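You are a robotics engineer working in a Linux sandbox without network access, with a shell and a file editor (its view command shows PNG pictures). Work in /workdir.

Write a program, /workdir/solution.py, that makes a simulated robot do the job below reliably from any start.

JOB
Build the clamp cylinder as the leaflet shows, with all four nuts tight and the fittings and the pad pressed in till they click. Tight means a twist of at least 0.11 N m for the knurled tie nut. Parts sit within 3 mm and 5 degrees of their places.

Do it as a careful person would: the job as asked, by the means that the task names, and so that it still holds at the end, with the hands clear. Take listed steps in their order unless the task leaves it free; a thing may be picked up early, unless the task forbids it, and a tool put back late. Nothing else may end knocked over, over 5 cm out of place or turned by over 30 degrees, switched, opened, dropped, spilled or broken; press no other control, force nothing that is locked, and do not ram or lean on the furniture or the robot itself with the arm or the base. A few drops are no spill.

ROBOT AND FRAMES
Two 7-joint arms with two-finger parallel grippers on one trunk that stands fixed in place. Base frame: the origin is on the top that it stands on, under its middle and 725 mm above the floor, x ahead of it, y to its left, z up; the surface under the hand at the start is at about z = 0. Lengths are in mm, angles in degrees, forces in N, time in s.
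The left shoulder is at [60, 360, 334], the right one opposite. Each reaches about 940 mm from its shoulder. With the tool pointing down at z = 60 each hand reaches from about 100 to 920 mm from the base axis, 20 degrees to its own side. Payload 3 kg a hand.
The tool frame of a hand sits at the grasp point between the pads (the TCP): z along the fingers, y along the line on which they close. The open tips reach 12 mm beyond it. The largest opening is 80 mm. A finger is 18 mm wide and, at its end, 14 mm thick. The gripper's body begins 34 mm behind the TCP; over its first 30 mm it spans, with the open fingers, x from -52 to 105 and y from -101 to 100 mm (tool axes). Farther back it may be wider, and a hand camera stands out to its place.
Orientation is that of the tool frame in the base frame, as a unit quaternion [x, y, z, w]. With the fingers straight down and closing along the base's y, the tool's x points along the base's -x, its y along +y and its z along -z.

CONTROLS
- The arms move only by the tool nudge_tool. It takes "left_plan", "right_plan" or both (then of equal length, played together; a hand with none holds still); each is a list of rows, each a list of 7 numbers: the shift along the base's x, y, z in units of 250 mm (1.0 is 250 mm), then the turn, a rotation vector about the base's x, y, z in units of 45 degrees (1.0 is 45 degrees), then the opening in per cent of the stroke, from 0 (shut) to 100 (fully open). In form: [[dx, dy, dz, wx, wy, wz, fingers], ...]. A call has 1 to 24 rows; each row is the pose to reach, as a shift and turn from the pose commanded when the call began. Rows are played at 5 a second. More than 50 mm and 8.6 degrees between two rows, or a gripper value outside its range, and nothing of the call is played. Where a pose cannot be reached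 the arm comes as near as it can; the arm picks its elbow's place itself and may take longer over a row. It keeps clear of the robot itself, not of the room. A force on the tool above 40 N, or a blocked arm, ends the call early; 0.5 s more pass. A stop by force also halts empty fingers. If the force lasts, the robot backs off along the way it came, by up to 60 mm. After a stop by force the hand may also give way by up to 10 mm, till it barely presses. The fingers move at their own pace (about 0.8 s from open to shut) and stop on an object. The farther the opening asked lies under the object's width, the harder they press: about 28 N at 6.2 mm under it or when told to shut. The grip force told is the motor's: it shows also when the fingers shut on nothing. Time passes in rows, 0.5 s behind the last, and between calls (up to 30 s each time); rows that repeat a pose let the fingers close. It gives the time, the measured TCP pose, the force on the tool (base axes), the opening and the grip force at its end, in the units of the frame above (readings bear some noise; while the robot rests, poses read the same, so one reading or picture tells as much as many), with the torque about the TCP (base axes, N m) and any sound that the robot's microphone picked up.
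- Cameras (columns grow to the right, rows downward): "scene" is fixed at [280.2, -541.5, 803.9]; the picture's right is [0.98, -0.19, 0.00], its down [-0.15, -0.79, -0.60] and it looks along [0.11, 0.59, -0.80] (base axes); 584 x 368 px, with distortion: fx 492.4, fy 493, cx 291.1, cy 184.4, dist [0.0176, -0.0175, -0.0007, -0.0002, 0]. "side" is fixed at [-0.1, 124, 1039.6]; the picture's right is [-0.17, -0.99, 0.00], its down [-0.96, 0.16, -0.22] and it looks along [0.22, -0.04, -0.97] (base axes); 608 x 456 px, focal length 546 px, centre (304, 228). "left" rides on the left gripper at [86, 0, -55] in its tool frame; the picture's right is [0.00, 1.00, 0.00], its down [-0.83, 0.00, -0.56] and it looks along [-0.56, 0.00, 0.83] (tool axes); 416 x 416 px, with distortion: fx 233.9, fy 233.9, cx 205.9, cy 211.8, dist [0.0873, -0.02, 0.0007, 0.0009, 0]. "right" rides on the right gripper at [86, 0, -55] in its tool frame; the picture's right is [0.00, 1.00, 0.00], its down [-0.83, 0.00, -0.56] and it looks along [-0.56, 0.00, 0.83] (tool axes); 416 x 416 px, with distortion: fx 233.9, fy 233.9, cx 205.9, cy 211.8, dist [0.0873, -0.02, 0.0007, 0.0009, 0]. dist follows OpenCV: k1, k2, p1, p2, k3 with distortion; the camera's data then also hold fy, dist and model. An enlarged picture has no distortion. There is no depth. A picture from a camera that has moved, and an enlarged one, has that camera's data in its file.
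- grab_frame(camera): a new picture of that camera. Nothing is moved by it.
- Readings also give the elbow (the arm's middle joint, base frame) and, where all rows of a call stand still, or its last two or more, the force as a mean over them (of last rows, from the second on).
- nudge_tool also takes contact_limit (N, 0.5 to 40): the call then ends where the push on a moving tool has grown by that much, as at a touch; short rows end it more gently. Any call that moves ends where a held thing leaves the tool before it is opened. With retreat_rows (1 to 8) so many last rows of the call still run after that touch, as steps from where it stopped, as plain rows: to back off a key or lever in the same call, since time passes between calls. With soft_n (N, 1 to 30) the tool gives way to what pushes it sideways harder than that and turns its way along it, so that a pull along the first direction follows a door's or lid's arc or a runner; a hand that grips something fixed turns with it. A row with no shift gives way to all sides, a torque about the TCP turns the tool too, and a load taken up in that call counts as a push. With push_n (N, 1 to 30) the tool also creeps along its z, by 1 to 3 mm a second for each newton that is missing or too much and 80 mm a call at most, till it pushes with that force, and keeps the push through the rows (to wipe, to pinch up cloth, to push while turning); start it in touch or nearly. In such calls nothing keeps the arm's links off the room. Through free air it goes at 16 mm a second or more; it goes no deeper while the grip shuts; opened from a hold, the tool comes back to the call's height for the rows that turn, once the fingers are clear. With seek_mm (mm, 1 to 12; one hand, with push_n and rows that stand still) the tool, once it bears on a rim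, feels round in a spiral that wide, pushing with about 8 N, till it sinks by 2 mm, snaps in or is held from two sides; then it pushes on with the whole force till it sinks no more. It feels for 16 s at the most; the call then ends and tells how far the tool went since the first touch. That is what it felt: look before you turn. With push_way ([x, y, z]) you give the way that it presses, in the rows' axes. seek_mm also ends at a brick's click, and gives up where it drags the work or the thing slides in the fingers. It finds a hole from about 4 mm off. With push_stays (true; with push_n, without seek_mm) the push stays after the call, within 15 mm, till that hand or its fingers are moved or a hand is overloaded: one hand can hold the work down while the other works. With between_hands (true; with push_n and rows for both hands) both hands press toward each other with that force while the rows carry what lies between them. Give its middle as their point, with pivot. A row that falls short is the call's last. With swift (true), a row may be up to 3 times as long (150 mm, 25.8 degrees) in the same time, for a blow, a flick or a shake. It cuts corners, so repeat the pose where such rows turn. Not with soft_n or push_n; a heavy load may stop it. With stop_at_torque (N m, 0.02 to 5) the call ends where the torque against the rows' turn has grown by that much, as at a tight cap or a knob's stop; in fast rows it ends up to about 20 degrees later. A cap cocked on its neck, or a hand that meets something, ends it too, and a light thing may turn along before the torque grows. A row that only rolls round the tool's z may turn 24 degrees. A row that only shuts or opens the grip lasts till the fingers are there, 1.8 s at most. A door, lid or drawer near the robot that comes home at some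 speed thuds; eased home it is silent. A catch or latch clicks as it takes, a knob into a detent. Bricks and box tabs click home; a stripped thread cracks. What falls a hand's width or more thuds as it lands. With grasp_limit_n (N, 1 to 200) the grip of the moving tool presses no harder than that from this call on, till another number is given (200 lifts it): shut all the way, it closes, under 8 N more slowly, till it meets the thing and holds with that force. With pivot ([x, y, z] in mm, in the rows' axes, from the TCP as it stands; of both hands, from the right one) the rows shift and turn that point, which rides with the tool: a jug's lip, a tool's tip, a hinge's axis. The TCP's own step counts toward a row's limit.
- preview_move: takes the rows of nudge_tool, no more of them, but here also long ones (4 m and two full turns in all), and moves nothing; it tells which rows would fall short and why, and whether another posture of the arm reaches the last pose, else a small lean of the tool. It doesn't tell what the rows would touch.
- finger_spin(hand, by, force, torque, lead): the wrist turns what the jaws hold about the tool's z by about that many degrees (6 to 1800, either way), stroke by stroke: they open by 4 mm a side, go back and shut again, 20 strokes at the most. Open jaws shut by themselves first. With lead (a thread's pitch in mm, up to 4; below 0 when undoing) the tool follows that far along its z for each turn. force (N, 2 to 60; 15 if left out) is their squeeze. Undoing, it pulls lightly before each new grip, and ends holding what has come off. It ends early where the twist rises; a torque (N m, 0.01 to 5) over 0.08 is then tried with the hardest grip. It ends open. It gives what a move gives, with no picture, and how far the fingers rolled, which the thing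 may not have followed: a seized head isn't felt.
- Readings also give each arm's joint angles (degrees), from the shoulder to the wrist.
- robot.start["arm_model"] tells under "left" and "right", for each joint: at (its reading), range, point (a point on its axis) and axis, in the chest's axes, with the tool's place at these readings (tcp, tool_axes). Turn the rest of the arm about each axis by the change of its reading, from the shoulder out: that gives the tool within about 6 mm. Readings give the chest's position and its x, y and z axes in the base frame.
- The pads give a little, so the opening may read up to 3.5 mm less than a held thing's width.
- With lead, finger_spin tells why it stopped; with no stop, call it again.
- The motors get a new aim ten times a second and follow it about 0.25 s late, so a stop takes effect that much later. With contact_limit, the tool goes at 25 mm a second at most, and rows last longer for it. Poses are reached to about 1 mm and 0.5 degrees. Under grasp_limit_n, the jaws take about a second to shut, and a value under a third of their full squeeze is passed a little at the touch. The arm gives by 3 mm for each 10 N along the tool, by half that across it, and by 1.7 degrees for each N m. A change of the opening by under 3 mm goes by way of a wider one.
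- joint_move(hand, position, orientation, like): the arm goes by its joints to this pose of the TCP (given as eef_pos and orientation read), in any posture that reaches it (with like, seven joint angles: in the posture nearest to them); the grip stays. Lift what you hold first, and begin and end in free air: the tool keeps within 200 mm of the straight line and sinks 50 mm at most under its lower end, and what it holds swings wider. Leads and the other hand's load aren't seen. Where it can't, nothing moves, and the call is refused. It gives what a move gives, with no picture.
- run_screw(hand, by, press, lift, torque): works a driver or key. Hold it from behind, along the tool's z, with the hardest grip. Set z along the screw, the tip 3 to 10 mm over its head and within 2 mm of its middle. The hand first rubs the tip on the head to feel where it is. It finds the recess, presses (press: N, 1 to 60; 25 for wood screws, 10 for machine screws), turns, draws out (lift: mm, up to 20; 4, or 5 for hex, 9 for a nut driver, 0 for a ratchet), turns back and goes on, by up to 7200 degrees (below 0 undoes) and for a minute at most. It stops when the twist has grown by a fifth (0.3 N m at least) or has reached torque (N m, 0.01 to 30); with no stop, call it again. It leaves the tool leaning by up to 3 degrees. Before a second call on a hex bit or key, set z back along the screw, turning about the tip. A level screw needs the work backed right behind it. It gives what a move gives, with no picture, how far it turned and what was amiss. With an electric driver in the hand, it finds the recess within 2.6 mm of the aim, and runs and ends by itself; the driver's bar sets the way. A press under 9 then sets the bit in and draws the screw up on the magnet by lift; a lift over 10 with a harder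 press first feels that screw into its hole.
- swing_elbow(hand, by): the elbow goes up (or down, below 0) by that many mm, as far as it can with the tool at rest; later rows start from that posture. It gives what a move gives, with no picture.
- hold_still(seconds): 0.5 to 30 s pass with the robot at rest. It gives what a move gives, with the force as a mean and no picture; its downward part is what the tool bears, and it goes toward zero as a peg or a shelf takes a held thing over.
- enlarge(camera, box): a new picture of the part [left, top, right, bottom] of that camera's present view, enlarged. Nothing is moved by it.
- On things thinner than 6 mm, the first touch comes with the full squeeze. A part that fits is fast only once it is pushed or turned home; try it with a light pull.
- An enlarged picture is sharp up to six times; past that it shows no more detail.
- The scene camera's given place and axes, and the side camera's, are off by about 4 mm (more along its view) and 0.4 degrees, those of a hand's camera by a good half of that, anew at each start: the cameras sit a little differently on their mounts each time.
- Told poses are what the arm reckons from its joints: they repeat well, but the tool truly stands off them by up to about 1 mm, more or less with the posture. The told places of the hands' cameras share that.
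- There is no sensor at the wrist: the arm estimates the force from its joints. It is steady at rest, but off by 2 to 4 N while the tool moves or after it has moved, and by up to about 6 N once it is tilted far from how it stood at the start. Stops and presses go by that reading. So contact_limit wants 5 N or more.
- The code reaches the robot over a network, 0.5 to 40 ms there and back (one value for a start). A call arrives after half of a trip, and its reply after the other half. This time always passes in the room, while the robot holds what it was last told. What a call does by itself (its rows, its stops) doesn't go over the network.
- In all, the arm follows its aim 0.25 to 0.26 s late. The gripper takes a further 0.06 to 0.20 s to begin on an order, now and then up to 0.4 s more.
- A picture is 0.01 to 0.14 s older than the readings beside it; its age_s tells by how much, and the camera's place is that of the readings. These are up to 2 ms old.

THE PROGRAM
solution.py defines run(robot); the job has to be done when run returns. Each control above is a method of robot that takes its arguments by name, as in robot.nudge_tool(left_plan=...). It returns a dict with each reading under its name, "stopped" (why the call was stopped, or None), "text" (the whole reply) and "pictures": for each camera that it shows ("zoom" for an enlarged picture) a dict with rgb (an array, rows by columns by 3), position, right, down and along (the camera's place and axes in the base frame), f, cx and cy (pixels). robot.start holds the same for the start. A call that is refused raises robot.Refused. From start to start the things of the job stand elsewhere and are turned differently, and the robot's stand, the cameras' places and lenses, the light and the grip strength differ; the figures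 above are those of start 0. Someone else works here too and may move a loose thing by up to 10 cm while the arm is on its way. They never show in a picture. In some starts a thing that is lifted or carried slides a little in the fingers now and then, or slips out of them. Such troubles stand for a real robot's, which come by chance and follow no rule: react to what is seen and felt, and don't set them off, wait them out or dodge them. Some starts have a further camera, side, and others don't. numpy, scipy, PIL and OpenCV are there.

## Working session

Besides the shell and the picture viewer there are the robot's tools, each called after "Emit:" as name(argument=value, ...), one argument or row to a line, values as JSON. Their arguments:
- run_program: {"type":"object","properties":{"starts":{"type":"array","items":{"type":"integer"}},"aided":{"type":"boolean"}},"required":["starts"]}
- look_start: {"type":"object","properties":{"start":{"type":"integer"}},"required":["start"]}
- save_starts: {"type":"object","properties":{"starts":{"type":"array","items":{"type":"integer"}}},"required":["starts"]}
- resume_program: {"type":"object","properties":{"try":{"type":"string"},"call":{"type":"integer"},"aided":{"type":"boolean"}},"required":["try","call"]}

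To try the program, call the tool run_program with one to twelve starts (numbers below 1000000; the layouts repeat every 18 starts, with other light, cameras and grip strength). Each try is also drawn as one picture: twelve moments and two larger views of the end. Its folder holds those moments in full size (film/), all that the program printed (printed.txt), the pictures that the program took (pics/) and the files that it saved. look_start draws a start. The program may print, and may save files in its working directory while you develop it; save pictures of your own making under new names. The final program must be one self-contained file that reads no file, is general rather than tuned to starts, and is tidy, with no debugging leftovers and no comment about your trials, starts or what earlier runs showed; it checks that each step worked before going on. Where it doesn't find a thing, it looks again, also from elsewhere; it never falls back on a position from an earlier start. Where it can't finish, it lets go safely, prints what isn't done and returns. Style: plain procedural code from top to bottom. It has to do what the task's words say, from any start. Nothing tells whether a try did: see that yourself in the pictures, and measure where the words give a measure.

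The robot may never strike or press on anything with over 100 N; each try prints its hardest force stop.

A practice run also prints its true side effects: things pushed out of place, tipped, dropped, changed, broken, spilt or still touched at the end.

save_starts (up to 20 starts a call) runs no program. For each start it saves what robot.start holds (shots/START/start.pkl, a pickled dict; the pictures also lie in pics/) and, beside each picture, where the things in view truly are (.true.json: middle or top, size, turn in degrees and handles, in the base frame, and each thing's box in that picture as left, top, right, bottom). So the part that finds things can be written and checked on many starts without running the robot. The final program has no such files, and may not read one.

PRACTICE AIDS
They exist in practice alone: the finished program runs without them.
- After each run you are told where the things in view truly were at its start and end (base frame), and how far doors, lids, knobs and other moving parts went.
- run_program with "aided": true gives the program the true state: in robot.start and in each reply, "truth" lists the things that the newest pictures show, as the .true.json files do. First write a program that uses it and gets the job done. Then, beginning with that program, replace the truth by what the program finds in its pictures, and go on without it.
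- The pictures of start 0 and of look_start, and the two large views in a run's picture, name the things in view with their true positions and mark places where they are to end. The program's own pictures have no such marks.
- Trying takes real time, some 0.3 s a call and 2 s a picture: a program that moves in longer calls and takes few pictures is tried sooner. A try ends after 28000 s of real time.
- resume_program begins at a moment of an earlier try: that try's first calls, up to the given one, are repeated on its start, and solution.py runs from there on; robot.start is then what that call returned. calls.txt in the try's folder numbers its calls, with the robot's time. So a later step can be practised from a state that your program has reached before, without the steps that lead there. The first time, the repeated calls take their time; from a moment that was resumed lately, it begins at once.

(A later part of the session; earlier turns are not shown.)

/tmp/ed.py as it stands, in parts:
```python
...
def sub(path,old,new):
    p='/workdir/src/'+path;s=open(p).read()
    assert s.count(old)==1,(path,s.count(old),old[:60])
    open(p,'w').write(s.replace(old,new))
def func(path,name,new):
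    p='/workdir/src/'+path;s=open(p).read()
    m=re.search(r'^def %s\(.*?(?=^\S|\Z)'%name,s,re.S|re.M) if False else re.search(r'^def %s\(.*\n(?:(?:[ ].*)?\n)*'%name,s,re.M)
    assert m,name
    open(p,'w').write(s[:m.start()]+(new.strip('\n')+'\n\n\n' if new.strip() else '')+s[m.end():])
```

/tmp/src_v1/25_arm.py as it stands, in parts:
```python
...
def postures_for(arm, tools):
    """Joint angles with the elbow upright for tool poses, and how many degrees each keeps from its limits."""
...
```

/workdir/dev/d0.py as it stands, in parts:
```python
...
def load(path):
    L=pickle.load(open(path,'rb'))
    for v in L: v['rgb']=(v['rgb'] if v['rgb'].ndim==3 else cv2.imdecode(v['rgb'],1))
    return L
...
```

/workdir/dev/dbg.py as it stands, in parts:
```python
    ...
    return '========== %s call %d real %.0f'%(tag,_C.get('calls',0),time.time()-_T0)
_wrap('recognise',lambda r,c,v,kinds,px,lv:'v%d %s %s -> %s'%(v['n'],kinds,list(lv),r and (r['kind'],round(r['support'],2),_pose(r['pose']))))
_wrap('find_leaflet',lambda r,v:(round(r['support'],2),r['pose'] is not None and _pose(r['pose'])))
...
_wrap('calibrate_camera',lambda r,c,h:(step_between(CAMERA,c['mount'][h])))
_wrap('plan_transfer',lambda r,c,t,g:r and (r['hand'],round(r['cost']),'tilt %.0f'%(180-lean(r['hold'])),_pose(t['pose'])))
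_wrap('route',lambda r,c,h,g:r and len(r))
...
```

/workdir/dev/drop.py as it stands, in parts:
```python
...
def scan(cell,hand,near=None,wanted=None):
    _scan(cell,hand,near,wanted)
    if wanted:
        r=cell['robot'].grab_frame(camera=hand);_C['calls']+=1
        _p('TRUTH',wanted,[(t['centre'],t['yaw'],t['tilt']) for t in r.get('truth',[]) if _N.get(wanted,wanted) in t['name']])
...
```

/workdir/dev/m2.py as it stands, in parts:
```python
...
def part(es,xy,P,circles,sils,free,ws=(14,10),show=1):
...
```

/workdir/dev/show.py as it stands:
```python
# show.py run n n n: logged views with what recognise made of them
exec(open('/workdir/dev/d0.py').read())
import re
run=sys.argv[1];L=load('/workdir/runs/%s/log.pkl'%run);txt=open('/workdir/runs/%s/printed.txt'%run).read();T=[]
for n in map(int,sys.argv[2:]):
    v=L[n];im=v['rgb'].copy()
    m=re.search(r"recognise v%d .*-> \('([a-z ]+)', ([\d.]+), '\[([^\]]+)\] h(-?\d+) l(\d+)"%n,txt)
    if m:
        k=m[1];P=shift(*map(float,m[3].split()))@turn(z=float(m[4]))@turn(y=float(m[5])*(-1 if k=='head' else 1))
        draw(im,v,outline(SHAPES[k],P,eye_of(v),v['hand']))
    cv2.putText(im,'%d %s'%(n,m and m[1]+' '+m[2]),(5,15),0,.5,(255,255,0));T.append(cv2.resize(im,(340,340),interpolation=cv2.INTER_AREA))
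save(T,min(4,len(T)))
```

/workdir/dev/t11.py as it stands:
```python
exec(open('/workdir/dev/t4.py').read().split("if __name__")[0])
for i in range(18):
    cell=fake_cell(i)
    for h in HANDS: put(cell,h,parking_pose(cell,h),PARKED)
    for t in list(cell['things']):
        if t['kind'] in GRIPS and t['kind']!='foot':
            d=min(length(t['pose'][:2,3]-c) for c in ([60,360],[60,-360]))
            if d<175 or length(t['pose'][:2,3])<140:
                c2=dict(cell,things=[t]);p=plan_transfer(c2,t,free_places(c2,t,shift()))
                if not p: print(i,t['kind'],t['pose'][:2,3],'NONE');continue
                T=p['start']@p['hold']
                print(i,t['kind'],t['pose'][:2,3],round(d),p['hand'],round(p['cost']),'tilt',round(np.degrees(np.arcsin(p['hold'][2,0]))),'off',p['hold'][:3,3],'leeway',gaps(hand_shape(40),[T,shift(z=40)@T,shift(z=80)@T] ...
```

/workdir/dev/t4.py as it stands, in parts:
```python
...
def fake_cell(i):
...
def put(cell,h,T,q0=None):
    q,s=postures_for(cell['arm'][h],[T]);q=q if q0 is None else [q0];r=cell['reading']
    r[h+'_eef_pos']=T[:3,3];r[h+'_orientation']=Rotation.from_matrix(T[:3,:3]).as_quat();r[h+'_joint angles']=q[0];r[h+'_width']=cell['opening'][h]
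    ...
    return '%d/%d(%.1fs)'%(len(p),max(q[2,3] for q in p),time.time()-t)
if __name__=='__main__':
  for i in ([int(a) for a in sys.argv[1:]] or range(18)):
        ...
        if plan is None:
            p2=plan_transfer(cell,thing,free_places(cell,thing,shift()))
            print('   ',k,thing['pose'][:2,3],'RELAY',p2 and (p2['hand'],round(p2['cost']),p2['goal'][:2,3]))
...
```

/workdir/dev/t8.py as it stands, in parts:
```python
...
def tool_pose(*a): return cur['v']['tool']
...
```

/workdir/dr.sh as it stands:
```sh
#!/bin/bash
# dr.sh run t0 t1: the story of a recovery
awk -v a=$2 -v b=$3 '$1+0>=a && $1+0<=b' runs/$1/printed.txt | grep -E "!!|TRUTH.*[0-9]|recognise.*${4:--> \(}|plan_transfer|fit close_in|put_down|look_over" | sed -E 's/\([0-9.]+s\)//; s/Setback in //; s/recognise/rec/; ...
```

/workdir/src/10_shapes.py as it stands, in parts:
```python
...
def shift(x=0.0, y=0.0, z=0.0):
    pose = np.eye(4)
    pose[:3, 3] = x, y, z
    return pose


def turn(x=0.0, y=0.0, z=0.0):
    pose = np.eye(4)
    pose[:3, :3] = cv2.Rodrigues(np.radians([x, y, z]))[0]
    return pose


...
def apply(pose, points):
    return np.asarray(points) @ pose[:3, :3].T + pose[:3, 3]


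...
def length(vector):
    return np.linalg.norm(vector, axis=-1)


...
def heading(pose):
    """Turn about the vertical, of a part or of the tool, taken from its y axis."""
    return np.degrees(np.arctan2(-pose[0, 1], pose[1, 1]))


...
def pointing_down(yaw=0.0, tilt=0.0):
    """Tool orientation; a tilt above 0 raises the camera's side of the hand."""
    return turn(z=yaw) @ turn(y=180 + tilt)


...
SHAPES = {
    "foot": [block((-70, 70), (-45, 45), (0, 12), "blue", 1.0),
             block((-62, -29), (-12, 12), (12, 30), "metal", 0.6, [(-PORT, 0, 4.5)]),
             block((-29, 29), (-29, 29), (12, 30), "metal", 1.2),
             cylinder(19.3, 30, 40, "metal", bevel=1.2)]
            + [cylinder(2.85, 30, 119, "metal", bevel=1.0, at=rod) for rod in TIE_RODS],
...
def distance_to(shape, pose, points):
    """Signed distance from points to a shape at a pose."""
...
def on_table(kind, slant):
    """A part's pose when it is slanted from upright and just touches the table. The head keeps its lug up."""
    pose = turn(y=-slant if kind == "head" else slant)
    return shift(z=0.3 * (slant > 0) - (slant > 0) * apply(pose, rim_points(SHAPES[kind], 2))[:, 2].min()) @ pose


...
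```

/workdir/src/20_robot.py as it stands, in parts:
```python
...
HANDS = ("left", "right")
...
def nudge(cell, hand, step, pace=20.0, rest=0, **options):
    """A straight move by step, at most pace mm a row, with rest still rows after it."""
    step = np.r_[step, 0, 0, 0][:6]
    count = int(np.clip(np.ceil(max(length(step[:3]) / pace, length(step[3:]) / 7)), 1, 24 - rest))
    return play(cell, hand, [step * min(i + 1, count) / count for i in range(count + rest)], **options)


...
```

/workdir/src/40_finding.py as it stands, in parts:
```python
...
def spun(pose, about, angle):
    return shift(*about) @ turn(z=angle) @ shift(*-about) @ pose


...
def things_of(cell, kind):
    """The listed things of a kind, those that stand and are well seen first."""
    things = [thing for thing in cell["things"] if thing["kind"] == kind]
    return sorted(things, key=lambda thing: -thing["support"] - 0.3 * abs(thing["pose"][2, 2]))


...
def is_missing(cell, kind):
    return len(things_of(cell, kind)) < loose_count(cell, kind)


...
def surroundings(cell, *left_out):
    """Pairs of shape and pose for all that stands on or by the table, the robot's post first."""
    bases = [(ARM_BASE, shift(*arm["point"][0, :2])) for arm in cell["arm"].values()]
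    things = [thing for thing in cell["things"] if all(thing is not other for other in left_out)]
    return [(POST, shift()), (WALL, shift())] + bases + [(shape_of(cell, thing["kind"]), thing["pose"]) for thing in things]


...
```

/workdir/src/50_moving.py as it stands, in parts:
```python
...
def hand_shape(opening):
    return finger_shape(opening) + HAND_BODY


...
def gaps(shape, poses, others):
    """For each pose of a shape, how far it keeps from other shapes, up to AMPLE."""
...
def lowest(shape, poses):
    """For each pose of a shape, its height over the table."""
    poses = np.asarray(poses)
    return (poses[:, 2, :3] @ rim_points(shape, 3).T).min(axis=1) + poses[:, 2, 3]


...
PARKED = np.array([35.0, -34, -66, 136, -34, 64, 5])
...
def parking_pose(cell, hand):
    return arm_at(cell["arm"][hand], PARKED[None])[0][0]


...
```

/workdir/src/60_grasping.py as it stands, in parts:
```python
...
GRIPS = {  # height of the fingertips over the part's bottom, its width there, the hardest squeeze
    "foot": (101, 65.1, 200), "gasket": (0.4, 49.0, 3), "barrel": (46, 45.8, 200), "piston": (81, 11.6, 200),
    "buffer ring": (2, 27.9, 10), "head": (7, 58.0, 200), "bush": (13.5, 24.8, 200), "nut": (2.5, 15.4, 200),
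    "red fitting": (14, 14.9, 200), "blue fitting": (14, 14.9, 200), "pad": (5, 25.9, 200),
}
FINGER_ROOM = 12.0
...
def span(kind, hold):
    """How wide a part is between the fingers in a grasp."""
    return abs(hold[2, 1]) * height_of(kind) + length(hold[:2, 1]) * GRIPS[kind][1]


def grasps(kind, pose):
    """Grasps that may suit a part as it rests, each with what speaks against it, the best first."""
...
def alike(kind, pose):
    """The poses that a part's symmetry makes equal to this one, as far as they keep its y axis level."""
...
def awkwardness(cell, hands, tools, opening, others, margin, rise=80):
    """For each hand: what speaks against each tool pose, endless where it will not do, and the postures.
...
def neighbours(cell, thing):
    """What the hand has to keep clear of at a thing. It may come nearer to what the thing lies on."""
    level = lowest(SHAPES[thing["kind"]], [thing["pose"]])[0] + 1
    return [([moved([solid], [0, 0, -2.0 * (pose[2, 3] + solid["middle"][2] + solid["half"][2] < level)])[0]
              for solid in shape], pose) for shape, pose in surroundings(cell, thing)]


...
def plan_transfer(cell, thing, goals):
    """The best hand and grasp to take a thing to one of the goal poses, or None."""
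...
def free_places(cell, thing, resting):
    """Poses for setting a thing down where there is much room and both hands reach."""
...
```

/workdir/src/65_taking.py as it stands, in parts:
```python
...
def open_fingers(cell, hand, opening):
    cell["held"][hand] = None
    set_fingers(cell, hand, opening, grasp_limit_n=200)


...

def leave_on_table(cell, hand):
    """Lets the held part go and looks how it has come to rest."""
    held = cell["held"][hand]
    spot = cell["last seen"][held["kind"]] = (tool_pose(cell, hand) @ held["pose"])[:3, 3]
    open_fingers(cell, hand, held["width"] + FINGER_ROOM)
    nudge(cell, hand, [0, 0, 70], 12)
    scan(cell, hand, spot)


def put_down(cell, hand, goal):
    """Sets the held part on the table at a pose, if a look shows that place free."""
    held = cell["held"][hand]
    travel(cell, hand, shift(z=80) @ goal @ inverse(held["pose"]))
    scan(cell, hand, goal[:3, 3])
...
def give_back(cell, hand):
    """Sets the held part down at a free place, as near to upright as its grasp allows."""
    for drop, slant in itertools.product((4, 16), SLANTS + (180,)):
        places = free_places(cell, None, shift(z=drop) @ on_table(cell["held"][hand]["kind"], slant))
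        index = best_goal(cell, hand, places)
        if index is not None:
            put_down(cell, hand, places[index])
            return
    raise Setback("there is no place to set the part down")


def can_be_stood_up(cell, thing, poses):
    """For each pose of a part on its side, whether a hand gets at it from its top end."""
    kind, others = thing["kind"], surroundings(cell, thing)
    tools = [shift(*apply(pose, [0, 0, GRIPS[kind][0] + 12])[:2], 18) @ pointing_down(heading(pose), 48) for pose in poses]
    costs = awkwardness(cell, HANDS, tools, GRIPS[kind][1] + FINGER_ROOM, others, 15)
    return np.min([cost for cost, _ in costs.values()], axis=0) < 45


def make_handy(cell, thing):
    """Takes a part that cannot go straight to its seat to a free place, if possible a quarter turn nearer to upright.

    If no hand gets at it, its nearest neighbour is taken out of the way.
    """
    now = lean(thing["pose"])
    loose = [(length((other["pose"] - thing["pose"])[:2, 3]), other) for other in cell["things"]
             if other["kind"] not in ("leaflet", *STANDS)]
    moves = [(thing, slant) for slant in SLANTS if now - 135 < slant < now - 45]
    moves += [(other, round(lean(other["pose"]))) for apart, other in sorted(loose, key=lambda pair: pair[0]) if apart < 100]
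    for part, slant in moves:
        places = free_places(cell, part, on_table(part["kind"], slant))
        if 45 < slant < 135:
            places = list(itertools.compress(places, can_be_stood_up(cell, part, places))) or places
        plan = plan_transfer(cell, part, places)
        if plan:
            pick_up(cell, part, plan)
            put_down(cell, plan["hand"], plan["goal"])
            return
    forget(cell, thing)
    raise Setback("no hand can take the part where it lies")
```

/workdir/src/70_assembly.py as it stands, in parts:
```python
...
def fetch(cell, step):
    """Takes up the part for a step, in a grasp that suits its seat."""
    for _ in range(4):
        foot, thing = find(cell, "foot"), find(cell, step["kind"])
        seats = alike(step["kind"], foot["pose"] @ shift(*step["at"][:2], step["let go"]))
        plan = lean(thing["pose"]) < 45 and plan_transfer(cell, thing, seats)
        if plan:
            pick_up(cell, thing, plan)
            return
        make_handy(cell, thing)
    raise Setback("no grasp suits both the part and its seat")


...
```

Emit:
run_program(
  starts=[96,98,103,105],
  aided=true,
)

```text
start 96: the program ran to its end; ended at 903 s after 654 calls; force stops 0; side effects: none; picture: runs/034_start96/film.png
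truly, at the start (base frame, mm): cylinder foot middle [194.0, 62.0, 60.0], turned -176.0 degrees; barrel gasket middle [222.0, 220.0, 14.0], turned -128.0 degrees; cylinder barrel middle [93.0, 155.0, 30.0], turned 106.0 degrees; piston middle [467.0, 220.0, 50.0], turned 88.0 degrees; buffer ring middle [407.0, 363.0, 5.0], turned 118.0 degrees; cylinder head middle [100.0, -195.0, 10.0], turned 139.0 degrees; rod bush middle [311.0, -150.0, 11.0], turned -91.0 degrees; knurled tie nut middle [355.0, -46.0, 7.0], turned -3.0 degrees; knurled tie nut middle [532.0, -112.0, 7.0], turned -99.0 degrees; knurled tie nut middle [217.0, -171.0, 7.0], turned -105.0 degrees; knurled tie nut middle [234.0, -96.0, 7.0], turned 94.0 degrees; red air fitting middle [550.0, -48.0, 16.0], turned -10.0 degrees; blue air fitting middle [368.0, 203.0, 16.0], turned 25.0 degrees; pressure pad middle [439.0, 34.0, 9.0], turned 38.0 degrees; cylinder leaflet middle [629.0, 250.0, 133.0], turned -90.0 degrees; fitting block middle [445.0, -150.0, 10.0], turned -90.0 degrees
truly, at the end (base frame, mm): cylinder foot middle [194.0, 62.0, 60.0], turned -177.0 degrees; barrel gasket middle [194.0, 63.0, 32.0], turned -98.0 degrees; cylinder barrel middle [194.0, 63.0, 64.0], turned 116.0 degrees; piston middle [194.0, 63.0, 90.0], turned 111.0 degrees; buffer ring middle [194.0, 63.0, 61.0], turned 175.0 degrees; cylinder head middle [178.0, 62.0, 100.0], turned -176.0 degrees; rod bush middle [195.0, 63.0, 109.0], turned -114.0 degrees; knurled tie nut middle [214.0, 85.0, 123.0], turned 23.0 degrees; knurled tie nut middle [371.0, 91.0, 7.0], turned -49.0 degrees; knurled tie nut middle [217.0, -167.0, 7.0], turned -109.0 degrees; knurled tie nut middle [174.0, 40.0, 123.0], turned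 67.0 degrees; red air fitting middle [553.0, -19.0, 8.0], turned -11.0 degrees; blue air fitting middle [145.0, 60.0, 116.0], turned 78.0 degrees; pressure pad middle [194.0, 63.0, 139.0], turned 43.0 degrees; gasket rest middle [222.0, 220.0, 6.0], turned -128.0 degrees; fitting block middle [445.0, -150.0, 10.0], turned -90.0 degrees
                                                                                                                                                                                                                                                                                                                                                                                                                                                                                                                                                                                                                                                                                                                                                                                                                                                                                                                                                                                                                                                                                                                                                                                                                                                                                                                                                                                                                                                                                                                                                                                                                                                                                                                                                                                                                                                                                                                                                                                                                                                                                                              
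END t=903 real=1621 built=11 ["452 nut: something is in the hand's way", '455 nut: no hand can take the part where it lies', '487 nut: SLIDE [0.1 0.  2.4 0.  0.  0. ]', '598 red fitting: no hand can take the part where it lies', '608 red fitting: no hand can take the part where it lies', '608 red fitting: no hand can take the part where it lies', '608 red fitting: no hand can take the part where it lies', '608 red fitting: no hand can take the part where it lies']

start 98: the program ran to its end; ended at 645 s after 522 calls; force stops 0; side effects: none; picture: runs/034_start98/film.png
truly, at the start (base frame, mm): cylinder foot middle [434.0, 230.0, 60.0], turned -89.0 degrees; barrel gasket middle [212.0, 45.0, 14.0], turned -81.0 degrees; cylinder barrel middle [263.0, -61.0, 30.0], turned -28.0 degrees; piston middle [268.0, 242.0, 50.0], turned 107.0 degrees; buffer ring middle [347.0, 304.0, 5.0], turned 75.0 degrees; cylinder head middle [412.0, -92.0, 10.0], turned -103.0 degrees; rod bush middle [207.0, -148.0, 11.0], turned 93.0 degrees; knurled tie nut middle [337.0, -55.0, 7.0], turned 155.0 degrees; knurled tie nut middle [333.0, -212.0, 7.0], turned 140.0 degrees; knurled tie nut middle [234.0, -267.0, 7.0], turned 149.0 degrees; knurled tie nut middle [316.0, -162.0, 7.0], turned -3.0 degrees; red air fitting middle [527.0, -119.0, 16.0], turned 46.0 degrees; blue air fitting middle [339.0, -290.0, 16.0], turned -120.0 degrees; pressure pad middle [461.0, 68.0, 9.0], turned -12.0 degrees; cylinder leaflet middle [621.0, 150.0, 133.0], turned -88.0 degrees; fitting block middle [445.0, -250.0, 10.0], turned -90.0 degrees
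truly, at the end (base frame, mm): cylinder foot middle [434.0, 230.0, 60.0], turned -89.0 degrees; barrel gasket middle [435.0, 230.0, 32.0], turned -68.0 degrees; cylinder barrel middle [435.0, 230.0, 64.0], turned -87.0 degrees; piston middle [434.0, 231.0, 90.0], turned 87.0 degrees; buffer ring middle [434.0, 231.0, 61.0], turned 80.0 degrees; cylinder head middle [435.0, 214.0, 100.0], turned -89.0 degrees; rod bush middle [434.0, 231.0, 109.0], turned 173.0 degrees; knurled tie nut middle [337.0, -55.0, 7.0], turned 151.0 degrees; knurled tie nut middle [413.0, 250.0, 123.0], turned 153.0 degrees; knurled tie nut middle [456.0, 209.0, 123.0], turned 119.0 degrees; knurled tie nut middle [316.0, -161.0, 7.0], turned -3.0 degrees; red air fitting middle [433.0, 280.0, 36.0], turned 84.0 degrees; blue air fitting middle [436.0, 181.0, 116.0], turned -64.0 degrees; pressure pad middle [434.0, 231.0, 139.0], turned -22.0 degrees; cylinder leaflet middle [621.0, 150.0, 133.0], turned -88.0 degrees; gasket rest middle [212.0, 45.0, 6.0], turned -81.0 degrees
                                                                                                                                                                                                                                                                                                                                                                                                                                                                                                                                                                                                                                                                                                                                                                                                                                                                                                                                                                                                                                                                                                                                                                                                                                                                                                                                                                            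                                                                                                                                                                                                                                                                                                                                                                                                                                                                                                                                                                                                                                                                                                                                                                                                                                                                                                                                                                                                                                                                                                                                          
END t=645 real=1192 built=11 ['226 head: the part lies the other way round']

start 103: the program ran to its end; ended at 1978 s after 1436 calls; force stops 0; side effects: none; picture: runs/034_start103/film.png
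truly, at the start (base frame, mm): cylinder foot middle [270.0, -78.0, 60.0], turned 166.0 degrees; barrel gasket middle [143.0, 50.0, 14.0], turned -81.0 degrees; cylinder barrel middle [430.0, -60.0, 30.0], turned 90.0 degrees; piston middle [197.0, 208.0, 50.0], turned -160.0 degrees; buffer ring middle [280.0, 85.0, 5.0], turned 8.0 degrees; cylinder head middle [573.0, -223.0, 10.0], turned -81.0 degrees; rod bush middle [341.0, -274.0, 11.0], turned -24.0 degrees; knurled tie nut middle [393.0, -127.0, 7.0], turned 95.0 degrees; knurled tie nut middle [438.0, -126.0, 7.0], turned 123.0 degrees; knurled tie nut middle [275.0, -193.0, 7.0], turned 180.0 degrees; knurled tie nut middle [391.0, -197.0, 7.0], turned 8.0 degrees; red air fitting middle [366.0, -411.0, 16.0], turned 124.0 degrees; blue air fitting middle [447.0, -3.0, 16.0], turned 3.0 degrees; pressure pad middle [285.0, 207.0, 9.0], turned 108.0 degrees; cylinder leaflet middle [629.0, 150.0, 133.0], turned -90.0 degrees; fitting block middle [445.0, -250.0, 10.0], turned -90.0 degrees
truly, at the end (base frame, mm): cylinder foot middle [270.0, -78.0, 60.0], turned 165.0 degrees; barrel gasket middle [271.0, -78.0, 32.0], turned -76.0 degrees; cylinder barrel middle [271.0, -79.0, 64.0], turned 86.0 degrees; piston middle [271.0, -78.0, 90.0], turned -100.0 degrees; buffer ring middle [271.0, -78.0, 61.0], turned 40.0 degrees; cylinder head middle [255.0, -74.0, 100.0], turned 165.0 degrees; rod bush middle [271.0, -78.0, 109.0], turned 24.0 degrees; knurled tie nut middle [392.0, -127.0, 7.0], turned 95.0 degrees; knurled tie nut middle [438.0, -126.0, 7.0], turned 122.0 degrees; knurled tie nut middle [296.0, -63.0, 123.0], turned -102.0 degrees; knurled tie nut middle [244.0, -93.0, 123.0], turned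 39.0 degrees; red air fitting middle [717.0, -271.0, 8.0], turned 16.0 degrees; blue air fitting middle [223.0, -65.0, 116.0], turned -2.0 degrees; pressure pad middle [281.0, 179.0, 9.0], turned -77.0 degrees; gasket rest middle [143.0, 50.0, 6.0], turned -81.0 degrees; cylinder leaflet middle [629.0, 150.0, 133.0], turned -90.0 degrees
                                                                                                                                                                                                                                                                                                                                                                                                                                                                                                                                                                                                                                                                                                                                                                                                                                                                                                                                                                                                                                                                                                                                                                                                                                                                                                                                                                                                                                                                                                                                                                                                                                                                                                                                                                                                                                                                                                                                                                                                                                                                                                                                           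
END t=1978 real=2930 built=11 ['108 barrel: the part is no longer where it was seen', '138 barrel: the part is no longer where it was seen', '966 red fitting: the red fitting is nowhere to be seen', '966 red fitting: LOST', '1234 pad: SLIDE [ 1.8  0.1 -1.9 -0.  -0.8 -0. ]', '1275 pad: no grasp suits both the part and its seat', '1390 pad: no grasp suits both the part and its seat', '1507 pad: no grasp suits both the part and its seat']

start 105: the program ran to its end; ended at 1381 s after 1048 calls; force stops 0; side effects: none; picture: runs/034_start105/film.png
truly, at the start (base frame, mm): cylinder foot middle [270.0, -10.0, 60.0], turned -113.0 degrees; barrel gasket middle [215.0, 140.0, 14.0], turned -89.0 degrees; cylinder barrel middle [335.0, 228.0, 30.0], turned -81.0 degrees; piston middle [445.0, 158.0, 50.0], turned -65.0 degrees; buffer ring middle [364.0, 350.0, 5.0], turned 50.0 degrees; cylinder head middle [123.0, -96.0, 10.0], turned -111.0 degrees; rod bush middle [510.0, -117.0, 11.0], turned -4.0 degrees; knurled tie nut middle [313.0, -130.0, 7.0], turned 83.0 degrees; knurled tie nut middle [455.0, 74.0, 7.0], turned -175.0 degrees; knurled tie nut middle [377.0, -148.0, 7.0], turned 158.0 degrees; knurled tie nut middle [627.0, -101.0, 7.0], turned 48.0 degrees; red air fitting middle [207.0, -180.0, 16.0], turned -104.0 degrees; blue air fitting middle [389.0, -1.0, 16.0], turned -91.0 degrees; pressure pad middle [297.0, 115.0, 9.0], turned 42.0 degrees; cylinder leaflet middle [629.0, 250.0, 133.0], turned -90.0 degrees; fitting block middle [445.0, -150.0, 10.0], turned -90.0 degrees
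truly, at the end (base frame, mm): cylinder foot middle [270.0, -10.0, 60.0], turned -113.0 degrees; barrel gasket middle [270.0, -9.0, 32.0], turned -94.0 degrees; cylinder barrel middle [269.0, -9.0, 64.0], turned -134.0 degrees; piston middle [268.0, -9.0, 90.0], turned -107.0 degrees; buffer ring middle [269.0, -9.0, 61.0], turned 76.0 degrees; cylinder head middle [262.0, -25.0, 100.0], turned -113.0 degrees; rod bush middle [269.0, -9.0, 109.0], turned -25.0 degrees; knurled tie nut middle [313.0, -130.0, 7.0], turned 82.0 degrees; knurled tie nut middle [258.0, 18.0, 123.0], turned -106.0 degrees; knurled tie nut middle [281.0, -37.0, 123.0], turned 95.0 degrees; knurled tie nut middle [627.0, -101.0, 7.0], turned 48.0 degrees; red air fitting middle [-1.0, -97.0, 8.0], turned -112.0 degrees; blue air fitting middle [249.0, -56.0, 116.0], turned -29.0 degrees; pressure pad middle [268.0, -9.0, 139.0], turned -34.0 degrees; gasket rest middle [215.0, 140.0, 6.0], turned -89.0 degrees; fitting block middle [445.0, -150.0, 10.0], turned -90.0 degrees
                                                                                                                                                                                                                                                                                                                                                                                                                                                                                                                                                                                                                                                                                                                                                                                                                                                                                                                                                                                                                                                                                                                                                                                                                                                                                                                                                                                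                                                                                                                                                                                                                                                                                                                                                                                                                                                                                                                                                                                                                                                                                                                                 
END t=1380 real=2182 built=11 ['415 head: the part lies the other way round', '434 head: the fingers do not get to the part', '914 red fitting: no hand can take the part where it lies', '914 red fitting: the hand has no way to its goal', '1009 red fitting: no hand can take the part where it lies', '1009 red fitting: the hand has no way to its goal', '1104 red fitting: no hand can take the part where it lies', '1131 red fitting: the hand has no way to its goal']
```

```bash
cd /workdir; ./dr.sh 034_start103 1130 1400 "pad" | head -40; echo; ./dr.sh 034_start96 560 615 "red" | head -14
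```

```text
1138.8 rec v430 ['pad'] [np.float64(30.0)] -> None 
1138.8 rec v431 ['pad'] [np.float64(12.0), np.float64(30.0)] -> None 
1138.8 rec v432 ['pad'] [0] -> None 
1138.8 rec v433 ['pad'] [np.float64(109.80000000000001)] -> None 
1138.8 rec v434 ['pad'] [np.float64(20.0)] -> None 
1138.8 TRUTH pad [([230.0, 275.0, 9.0], -180.0, 180)]
1138.8 look_over [ 247.7 -163.7 -0.3]
1144.2 rec v436 ['pad'] [0] -> None 
1144.2 rec v437 ['pad'] [np.float64(109.80000000000001)] -> None 
1144.2 rec v438 ['pad'] [np.float64(109.80000000000001)] -> None 
1144.2 TRUTH pad [([230.0, 275.0, 9.0], -180.0, 180)]
1144.2 look_over [154.7 -46. -0.3]
1147.9 rec v440 ['pad'] [0, np.float64(12.0), np.float64(109.80000000000001)] -> None 
1147.9 rec v441 ['pad'] [np.float64(109.80000000000001)] -> None 
1147.9 rec v442 ['pad'] [np.float64(12.0), np.float64(30.0)] -> None 
1147.9 TRUTH pad [([230.0, 275.0, 9.0], -180.0, 180)]
1147.9 look_over [293.7 10.4 -0.3]
1153.0 rec v444 ['pad'] [np.float64(12.0), np.float64(109.80000000000001), np.float64(30.0)] -> None 
1153.0 rec v445 ['pad'] [np.float64(109.80000000000001)] -> None 
1153.0 rec v446 ['pad'] [0] -> None 
1153.0 rec v447 ['pad'] [np.float64(109.80000000000001)] -> None 
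1153.0 rec v448 ['pad'] [np.float64(2.0)] -> None 
1153.0 TRUTH pad [([230.0, 275.0, 9.0], -180.0, 180)]
1153.0 look_over [ 386.8 -107.3 -0.3]
1159.0 rec v450 ['pad'] [0, np.float64(12.0)] -> None 
1159.0 rec v451 ['pad'] [np.float64(30.0)] -> None 
1159.0 rec v452 ['pad'] [np.float64(30.0)] -> None 
1159.0 rec v453 ['pad'] [np.float64(109.80000000000001)] -> None 
1159.0 rec v454 ['pad'] [np.float64(109.80000000000001)] -> None 
1159.0 rec v455 ['pad'] [0, np.float64(12.0)] -> None 
1159.0 rec v456 ['pad'] [np.float64(109.80000000000001)] -> None 
1159.0 TRUTH pad [([230.0, 275.0, 9.0], -180.0, 180)]
1159.0 plan None 
1159.0 plan ('right', 12, 'tilt 131', '[229.3 275.8 17.6] h5 l180') 
1167.8 fit close_in v458 0.46 [-0.2 -0.6 0. 0. 0. 0. ]
1169.4 fit close_in v459 0.55 [-0.6 -0.3 0. 0. 0. -0. ]
1173.3 put_down [400. 150. 15.6] h140 l101
1187.2 rec v464 ['nut', 'pad'] [0] -> ('pad', 0.71, '[384.8 154.4 12.5] h-40 l90') 
1187.2 plan None 
1187.2 plan ('right', 23, 'tilt 41', '[384.8 154.4 12.5] h-40 l90') 

 561.0 fit close_in v225 0.78 [-0.1 0.5 0. 0. 0. 0.3]
 566.8 !! travel: DROP from 93
 568.0 look_over [483. -25.8 93.8]
 569.4 rec v228 ['red fitting'] [0] -> ('red fitting', 0.54, '[549.1 -34.9 7.6] h79 l90') 
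 569.4 TRUTH red fitting [([553.0, -19.0, 8.0], -11.0, 90)]
 569.4 plan None 
 569.4 plan ('right', 10, 'tilt 0', '[ 532.5 -113.4 0. ] h0 l0') 
 580.7 fit close_in v230 0.62 [-0.2 0.6 0. 0. 0. -0.1]
 582.7 fit close_in v231 0.71 [-0.7 0.1 0. 0. 0. 0.1]
 586.6 put_down [370. 90. 0.] h40 l0
 597.6 plan None 
 597.6 !! make_handy: no hand can take the part where it lies
 606.0 look_over [549.1 -34.9 7.6]
 608.2 rec v240 ['red fitting'] [0] -> ('red fitting', 0.6, '[549. -35.1 7.6] h79 l90') 
```

```bash
cd /workdir && sed -i "s/(v\['n'\],kinds,list(lv),/(v['n'],kinds,[int(x) for x in lv],/" dev/dbg.py; ./dr.sh 034_start103 1040 1138 "> \('pad" | grep -v TRUTH | head -12; ./dr.sh 034_start103 1187 1400 "> \('pad" | grep -vE "fit close|plan None" | head -24; echo; ./dr.sh 034_start105 830 1010 "> \('red" | uniq -f1 | grep -v TRUTH| head -12;  grep -E "DROP" runs/034_start103/printed.txt runs/034_start105/printed.txt | cut -c1-90 | tail -14 | awk '{print $2,$NF}' | tr '\n' ';'
```

```text
1041.4 !! travel: DROP from 104
1042.5 look_over [280.3 135.8 103.8]
1043.8 rec v406 ['nut', 'pad'] [0] -> ('pad', 0.45, '[229.3 275.8 17.6] h5 l180') 
1187.2 rec v464 ['nut', 'pad'] [0] -> ('pad', 0.71, '[384.8 154.4 12.5] h-40 l90') 
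1187.2 plan ('right', 23, 'tilt 41', '[384.8 154.4 12.5] h-40 l90') 
1206.0 put_down [280. 180. 0.9] h160 l6
1219.4 rec v472 ['nut', 'pad'] [0] -> ('pad', 0.69, '[279.3 180.3 17.6] h4 l180') 
1219.4 plan ('right', 13, 'tilt 131', '[279.3 180.3 17.6] h4 l180') 
1230.9 put_down [400. 150. 15.6] h140 l101
1234.4 !! SLIDE [ 1.8 0.1 -1.9 -0. -0.8 -0. ]
1242.3 rec v481 ['nut', 'pad'] [0] -> ('pad', 0.72, '[384. 156.3 12.5] h-40 l90') 
1242.3 plan ('right', 23, 'tilt 41', '[384. 156.3 12.5] h-40 l90') 
1261.1 put_down [280. 180. 0.9] h160 l6
1275.0 rec v489 ['nut', 'pad'] [0] -> ('pad', 0.67, '[279.4 180.1 17.6] h4 l180') 
1275.0 !! fetch: no grasp suits both the part and its seat
1276.3 plan ('right', 13, 'tilt 131', '[279.4 180.1 17.6] h4 l180') 
1287.0 put_down [400. 150. 15.6] h140 l101
1297.4 rec v497 ['nut', 'pad'] [0] -> ('pad', 0.6, '[392.8 161.5 12.5] h-39 l90') 
1297.4 plan ('right', 23, 'tilt 41', '[392.8 161.5 12.5] h-39 l90') 
1317.5 put_down [280. 180. 0.9] h160 l6
1331.4 rec v505 ['nut', 'pad'] [0] -> ('pad', 0.7, '[280.5 179.8 17.6] h-0 l180') 
1331.4 plan ('right', 13, 'tilt 131', '[280.5 179.8 17.6] h-0 l180') 
1343.7 put_down [400. 150. 15.6] h140 l101
1355.6 rec v513 ['nut', 'pad'] [0] -> ('pad', 0.72, '[389.1 159.6 12.5] h-39 l90') 
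1355.6 plan ('right', 23, 'tilt 41', '[389.1 159.6 12.5] h-39 l90') 
1376.0 put_down [280. 180. 0.9] h160 l6
1390.3 rec v521 ['nut', 'pad'] [0] -> ('pad', 0.68, '[280.2 180.8 17.6] h-0 l180') 

 846.1 look_over [351.2 -46.1 -0.2]
 850.7 look_over [ 221.2 -120.7 -0.2]
 859.4 look_over [185.9 25.1 -0.2]
 864.5 look_over [316. 99.7 -0.2]
 869.7 plan ('right', 15, 'tilt 0', '[455. 73.8 0. ] h0 l0') 
 878.2 fit close_in v404 0.71 [ 0.2 -0.4 0. 0. 0. 0.1]
 880.0 fit close_in v405 0.73 [-0.2 0.1 0. 0. 0. -0.1]
 894.6 plan ('right', 42, 'tilt 48', '[ 205.8 -178.8 0. ] h-0 l0') 
 902.4 fit close_in v413 0.82 [ 0.3 -1.1 0. 0. 0. -0.2]
 904.1 fit close_in v414 0.83 [ 0.6 -0.3 0. 0. 0. 0. ]
 911.9 !! travel: DROP from 200
 911.9 look_over [ 237.4 -108.4 200.3]
869.0 108;990.6 118;!! 104;114.0 120;154.8 135;198.5 174;364.6 106;455.6 120;513.8 106;554.2 108;749.7 113;911.9 200;!! 119;!! 97;
```

```bash
cd /workdir && cat > dev/t12.py <<'EOF'
# t12.py run view kind: why no grasp suits a logged thing
exec(open('/workdir/dev/t4.py').read().split("if __name__")[0])
run,n,kind=sys.argv[1],int(sys.argv[2]),sys.argv[3]
L=pickle.load(open('runs/%s/log.pkl'%run,'rb'));cell=fake_cell(int(run.split('start')[1]));cell.update(things=L[n]['things'],built=L[n]['built'])
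for hh in HANDS: put(cell,hh,parking_pose(cell,hh),PARKED)
print([(t['kind'],t['pose'][:2,3].round().tolist(),round(heading(t['pose'])),round(float(t['support']),2)) for t in cell['things']])
t=things_of(cell,kind)[0];others=neighbours(cell,t);S=np.array(alike(kind,t['pose']))
for hold,c in grasps(kind,t['pose'])[:int(sys.argv[4])]:
    T=S@hold;sh=hand_shape(span(kind,hold)+12);i=T[:,2,2].argmin();a=awkwardness(cell,HANDS,T,span(kind,hold)+12,others,2.5)
    g=[gaps(sh,[T[i]],[o])[0] for o in others]
    print('  tilt %.0f'%np.degrees(np.arctan2(hold[2,0],-hold[2,2])),'low %.1f gap %.1f (%d)'%(lowest(sh,[T[i]])[0],min(g),np.argmin(g)-4),[float(round(v[0].min(),0)) for v in a.values()],[round(postures_for(cell['arm'][h],[T[i]])[1][0]) for h in HANDS])
EOF
python3 dev/t12.py 034_start96 229 "red fitting" 12
```

```text
[('foot', [193.0, 61.0], -177, 0.78), ('pad', [442.0, 32.0], 0, 0.57), ('fitting block', [444.0, -151.0], -90, 0.75), ('leaflet', [532.0, 249.0], 0, 0.57), ('blue fitting', [369.0, 201.0], 6, 0.75), ('gasket rest', [222.0, 219.0], 142, 0.59), ('nut', [217.0, -168.0], 0, 0.59), ('nut', [532.0, -113.0], 0, 0.56), ('red fitting', [549.0, -35.0], 79, 0.54)]
  tilt -26 low -13.8 gap -79.3 (3) [inf, inf] [52, 1]
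  tilt -41 low 3.2 gap -58.9 (3) [inf, inf] [56, 36]
  tilt -44 low 3.3 gap -55.0 (3) [inf, inf] [56, 38]
  tilt -51 low 3.5 gap -44.6 (3) [inf, inf] [57, 43]
  tilt -70 low 4.8 gap -13.1 (3) [inf, inf] [44, 54]
  tilt 70 low 4.8 gap -35.0 (3) [inf, inf] [59, 0]
  tilt -90 low 1.6 gap 0.6 (3) [inf, inf] [3, 59]
  tilt 90 low 1.6 gap -14.4 (3) [inf, inf] [57, -15]
  tilt 110 low 4.8 gap 11.0 (3) [6.0, 8.0] [54, 35]
  tilt 131 low 3.4 gap 14.9 (7) [6.0, 12.0] [45, 57]
  tilt -26 low -13.8 gap -78.4 (3) [inf, inf] [52, -90]
  tilt -41 low 3.2 gap -61.0 (3) [inf, inf] [56, 33]
```

```bash
cd /workdir && (cat dev/t12.py; cat <<'EOF'
pl=free_places(cell,t,on_table(kind,90));ok=can_be_stood_up(cell,t,pl);print(ok.reshape(-1,18)*1,[p[:2,3] for p in pl[::18]])
hold=grasps(kind,t['pose'])[8][0]
for h,(c,q) in awkwardness(cell,HANDS,np.array(pl)@hold,27,others,1.0).items(): print(h,np.minimum(c,99).astype(int).reshape(-1,18))
print((np.array(pl)@hold)[0], (S@hold)[:,2,2])
EOF
) > /tmp/q.py; python3 /tmp/q.py 034_start96 229 "red fitting" 0 | tail -n +2
```

```text
[[0 0 0 0 0 0 0 0 0 1 1 0 1 1 0 0 0 0]
 [0 0 0 0 0 0 0 0 0 0 0 0 1 0 1 0 0 0]
 [1 0 0 0 0 0 0 0 0 0 0 0 0 0 0 1 0 1]
 [0 0 0 0 0 0 0 0 0 0 0 0 0 0 0 0 0 0]
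 [0 0 0 0 0 0 0 0 0 0 0 0 0 0 1 0 0 0]] [array([310., -90.]), array([340.,   0.]), array([220., -60.]), array([370.,  90.]), array([ 310., -210.])]
left [[99 99 99 99 99 99 99 99 99 99 99 99 99 99 99 99 99 99]
 [99 99 99 99 99 99 99 99 99 99 99 99 99 99 99 99 99 99]
 [99 99 99 99 99 99 99 99 99 99 99 99 99 99 99 99 99 99]
 [99 99 99 99 99 99 99 99 99 99 99 99 99 99 99 99 99 99]
 [99 99 99 99 99 99 99 99 99 99 99 99 99 99 99 99 99 99]]
right [[99 99 99 99 99 99 99 99 99 99 99 99 99 99 99 99 99 99]
 [99 99 99 99 99 99 99 99 99 99 99 99 99 99 99 99 99 99]
 [99 99 99 99 99 99 99 99 99 99 99 99 99 99 99 99 99 99]
 [99 99 99 99 99 99 99 99 99 99 99 99 99 99 99 99 99 99]
 [99 99 99 99 99 99 99 99 99 99 99 99 99 99 99 99 99 99]]
[[  0.94   0.     0.34 324.29]
 [  0.     1.     0.   -90.  ]
 [ -0.34   0.     0.94  -2.6 ]
 [  0.     0.     0.     1.  ]] [-0.94  0.94]
```

```bash
cd /workdir && cat > /tmp/e.py <<'EOF'
exec(open('/workdir/dev/ed.py').read())
func('60_grasping.py','free_places','''
def free_places(cell, kind, slant, *left_out):
    """Poses for setting a part down at a slant where there is much room and both hands reach."""
    spots = np.array([(x, y, 10.0) for x in range(220, 461, 30) for y in range(-210, 211, 30)])
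    room = np.min([distance_to(shape, pose, spots) for shape, pose in surroundings(cell, *left_out)], axis=0)
    for other, spot in cell["last seen"].items():
        if is_missing(cell, other):
            room = np.minimum(room, length(spots[:, :2] - spot[:2]) - 80)
    merit, chosen = np.minimum(room, 110) - 0.15 * abs(spots[:, 1]), []
    for spot in spots[np.argsort(-merit)][:np.sum(merit > merit.max() - 45)]:
        if all(length(spot - other) > 80 for other in chosen):
            chosen.append(spot)
    poses = alike(kind, on_table(kind, slant)) if 45 < slant < 135 else [on_table(kind, slant)]
    return [shift(*spot[:2]) @ turn(z=yaw) @ pose for spot in chosen[:5] for yaw in range(0, 360, 20) for pose in poses]
''')
sub('65_taking.py','''        places = free_places(cell, None, shift(z=drop) @ on_table(cell["held"][hand]["kind"], slant))''',
'''        places = shift(z=drop) @ free_places(cell, cell["held"][hand]["kind"], slant)''')
func('65_taking.py','can_be_stood_up','''
def can_be_stood_up(cell, thing, poses):
    """For each pose of a part on its side, whether a hand gets at it from its top end."""
    depth, thickness, _ = GRIPS[thing["kind"]]
    tools = [shift(*apply(pose, [0, 0, depth + 12])[:2], 18) @ pointing_down(np.degrees(np.arctan2(*pose[1::-1, 2])), 48)
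             for pose in poses]
    costs = awkwardness(cell, HANDS, tools, thickness + FINGER_ROOM, surroundings(cell, thing), 12)
    return np.min([cost for cost, _ in costs.values()], axis=0) < 45
''')
sub('65_taking.py','''        places = free_places(cell, part, on_table(part["kind"], slant))
        if 45 < slant < 135:
            places = list(itertools.compress(places, can_be_stood_up(cell, part, places))) or places
        plan = plan_transfer(cell, part, places)
''','''        places = free_places(cell, part["kind"], slant, part)
        handy = list(itertools.compress(places, can_be_stood_up(cell, part, places))) if 45 < slant < 135 else []
        plan = handy and plan_transfer(cell, part, handy) or plan_transfer(cell, part, places)
''')
func('65_taking.py','leave_on_table','''
def leave_on_table(cell, hand):
    """Lets the held part go and looks how it has come to rest. The pad's ends look alike, but rolling does not swap them."""
    held = cell["held"][hand]
    kind, pose = held["kind"], tool_pose(cell, hand) @ held["pose"]
    cell["last seen"][kind] = pose[:3, 3]
    open_fingers(cell, hand, held["width"] + FINGER_ROOM)
    nudge(cell, hand, [0, 0, 70], 12)
    scan(cell, hand, pose[:3, 3])
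    for thing in things_of(cell, kind):
        if kind == "pad" and thing["pose"][:2, 2] @ pose[:2, 2] < -0.5:
            thing["pose"] = spun(thing["pose"], apply(thing["pose"], SHAPES[kind][0]["middle"]), 180)
''')
sub('70_assembly.py','''    for _ in range(4):
        foot, thing''','''    for _ in range(6):
        foot, thing''')
EOF
python3 /tmp/e.py; sed -i 's/free_places(cell,thing,shift())/free_places(cell,k,0,thing)/' dev/t4.py; sed -i 's/free_places(c2,t,shift())/free_places(c2,t["kind"],0,t)/' dev/t11.py; ./mk.sh; python3 dev/show.py 034_start103 406 464 465 466 467 472 481 497
```

```text
1972 solution.py
```

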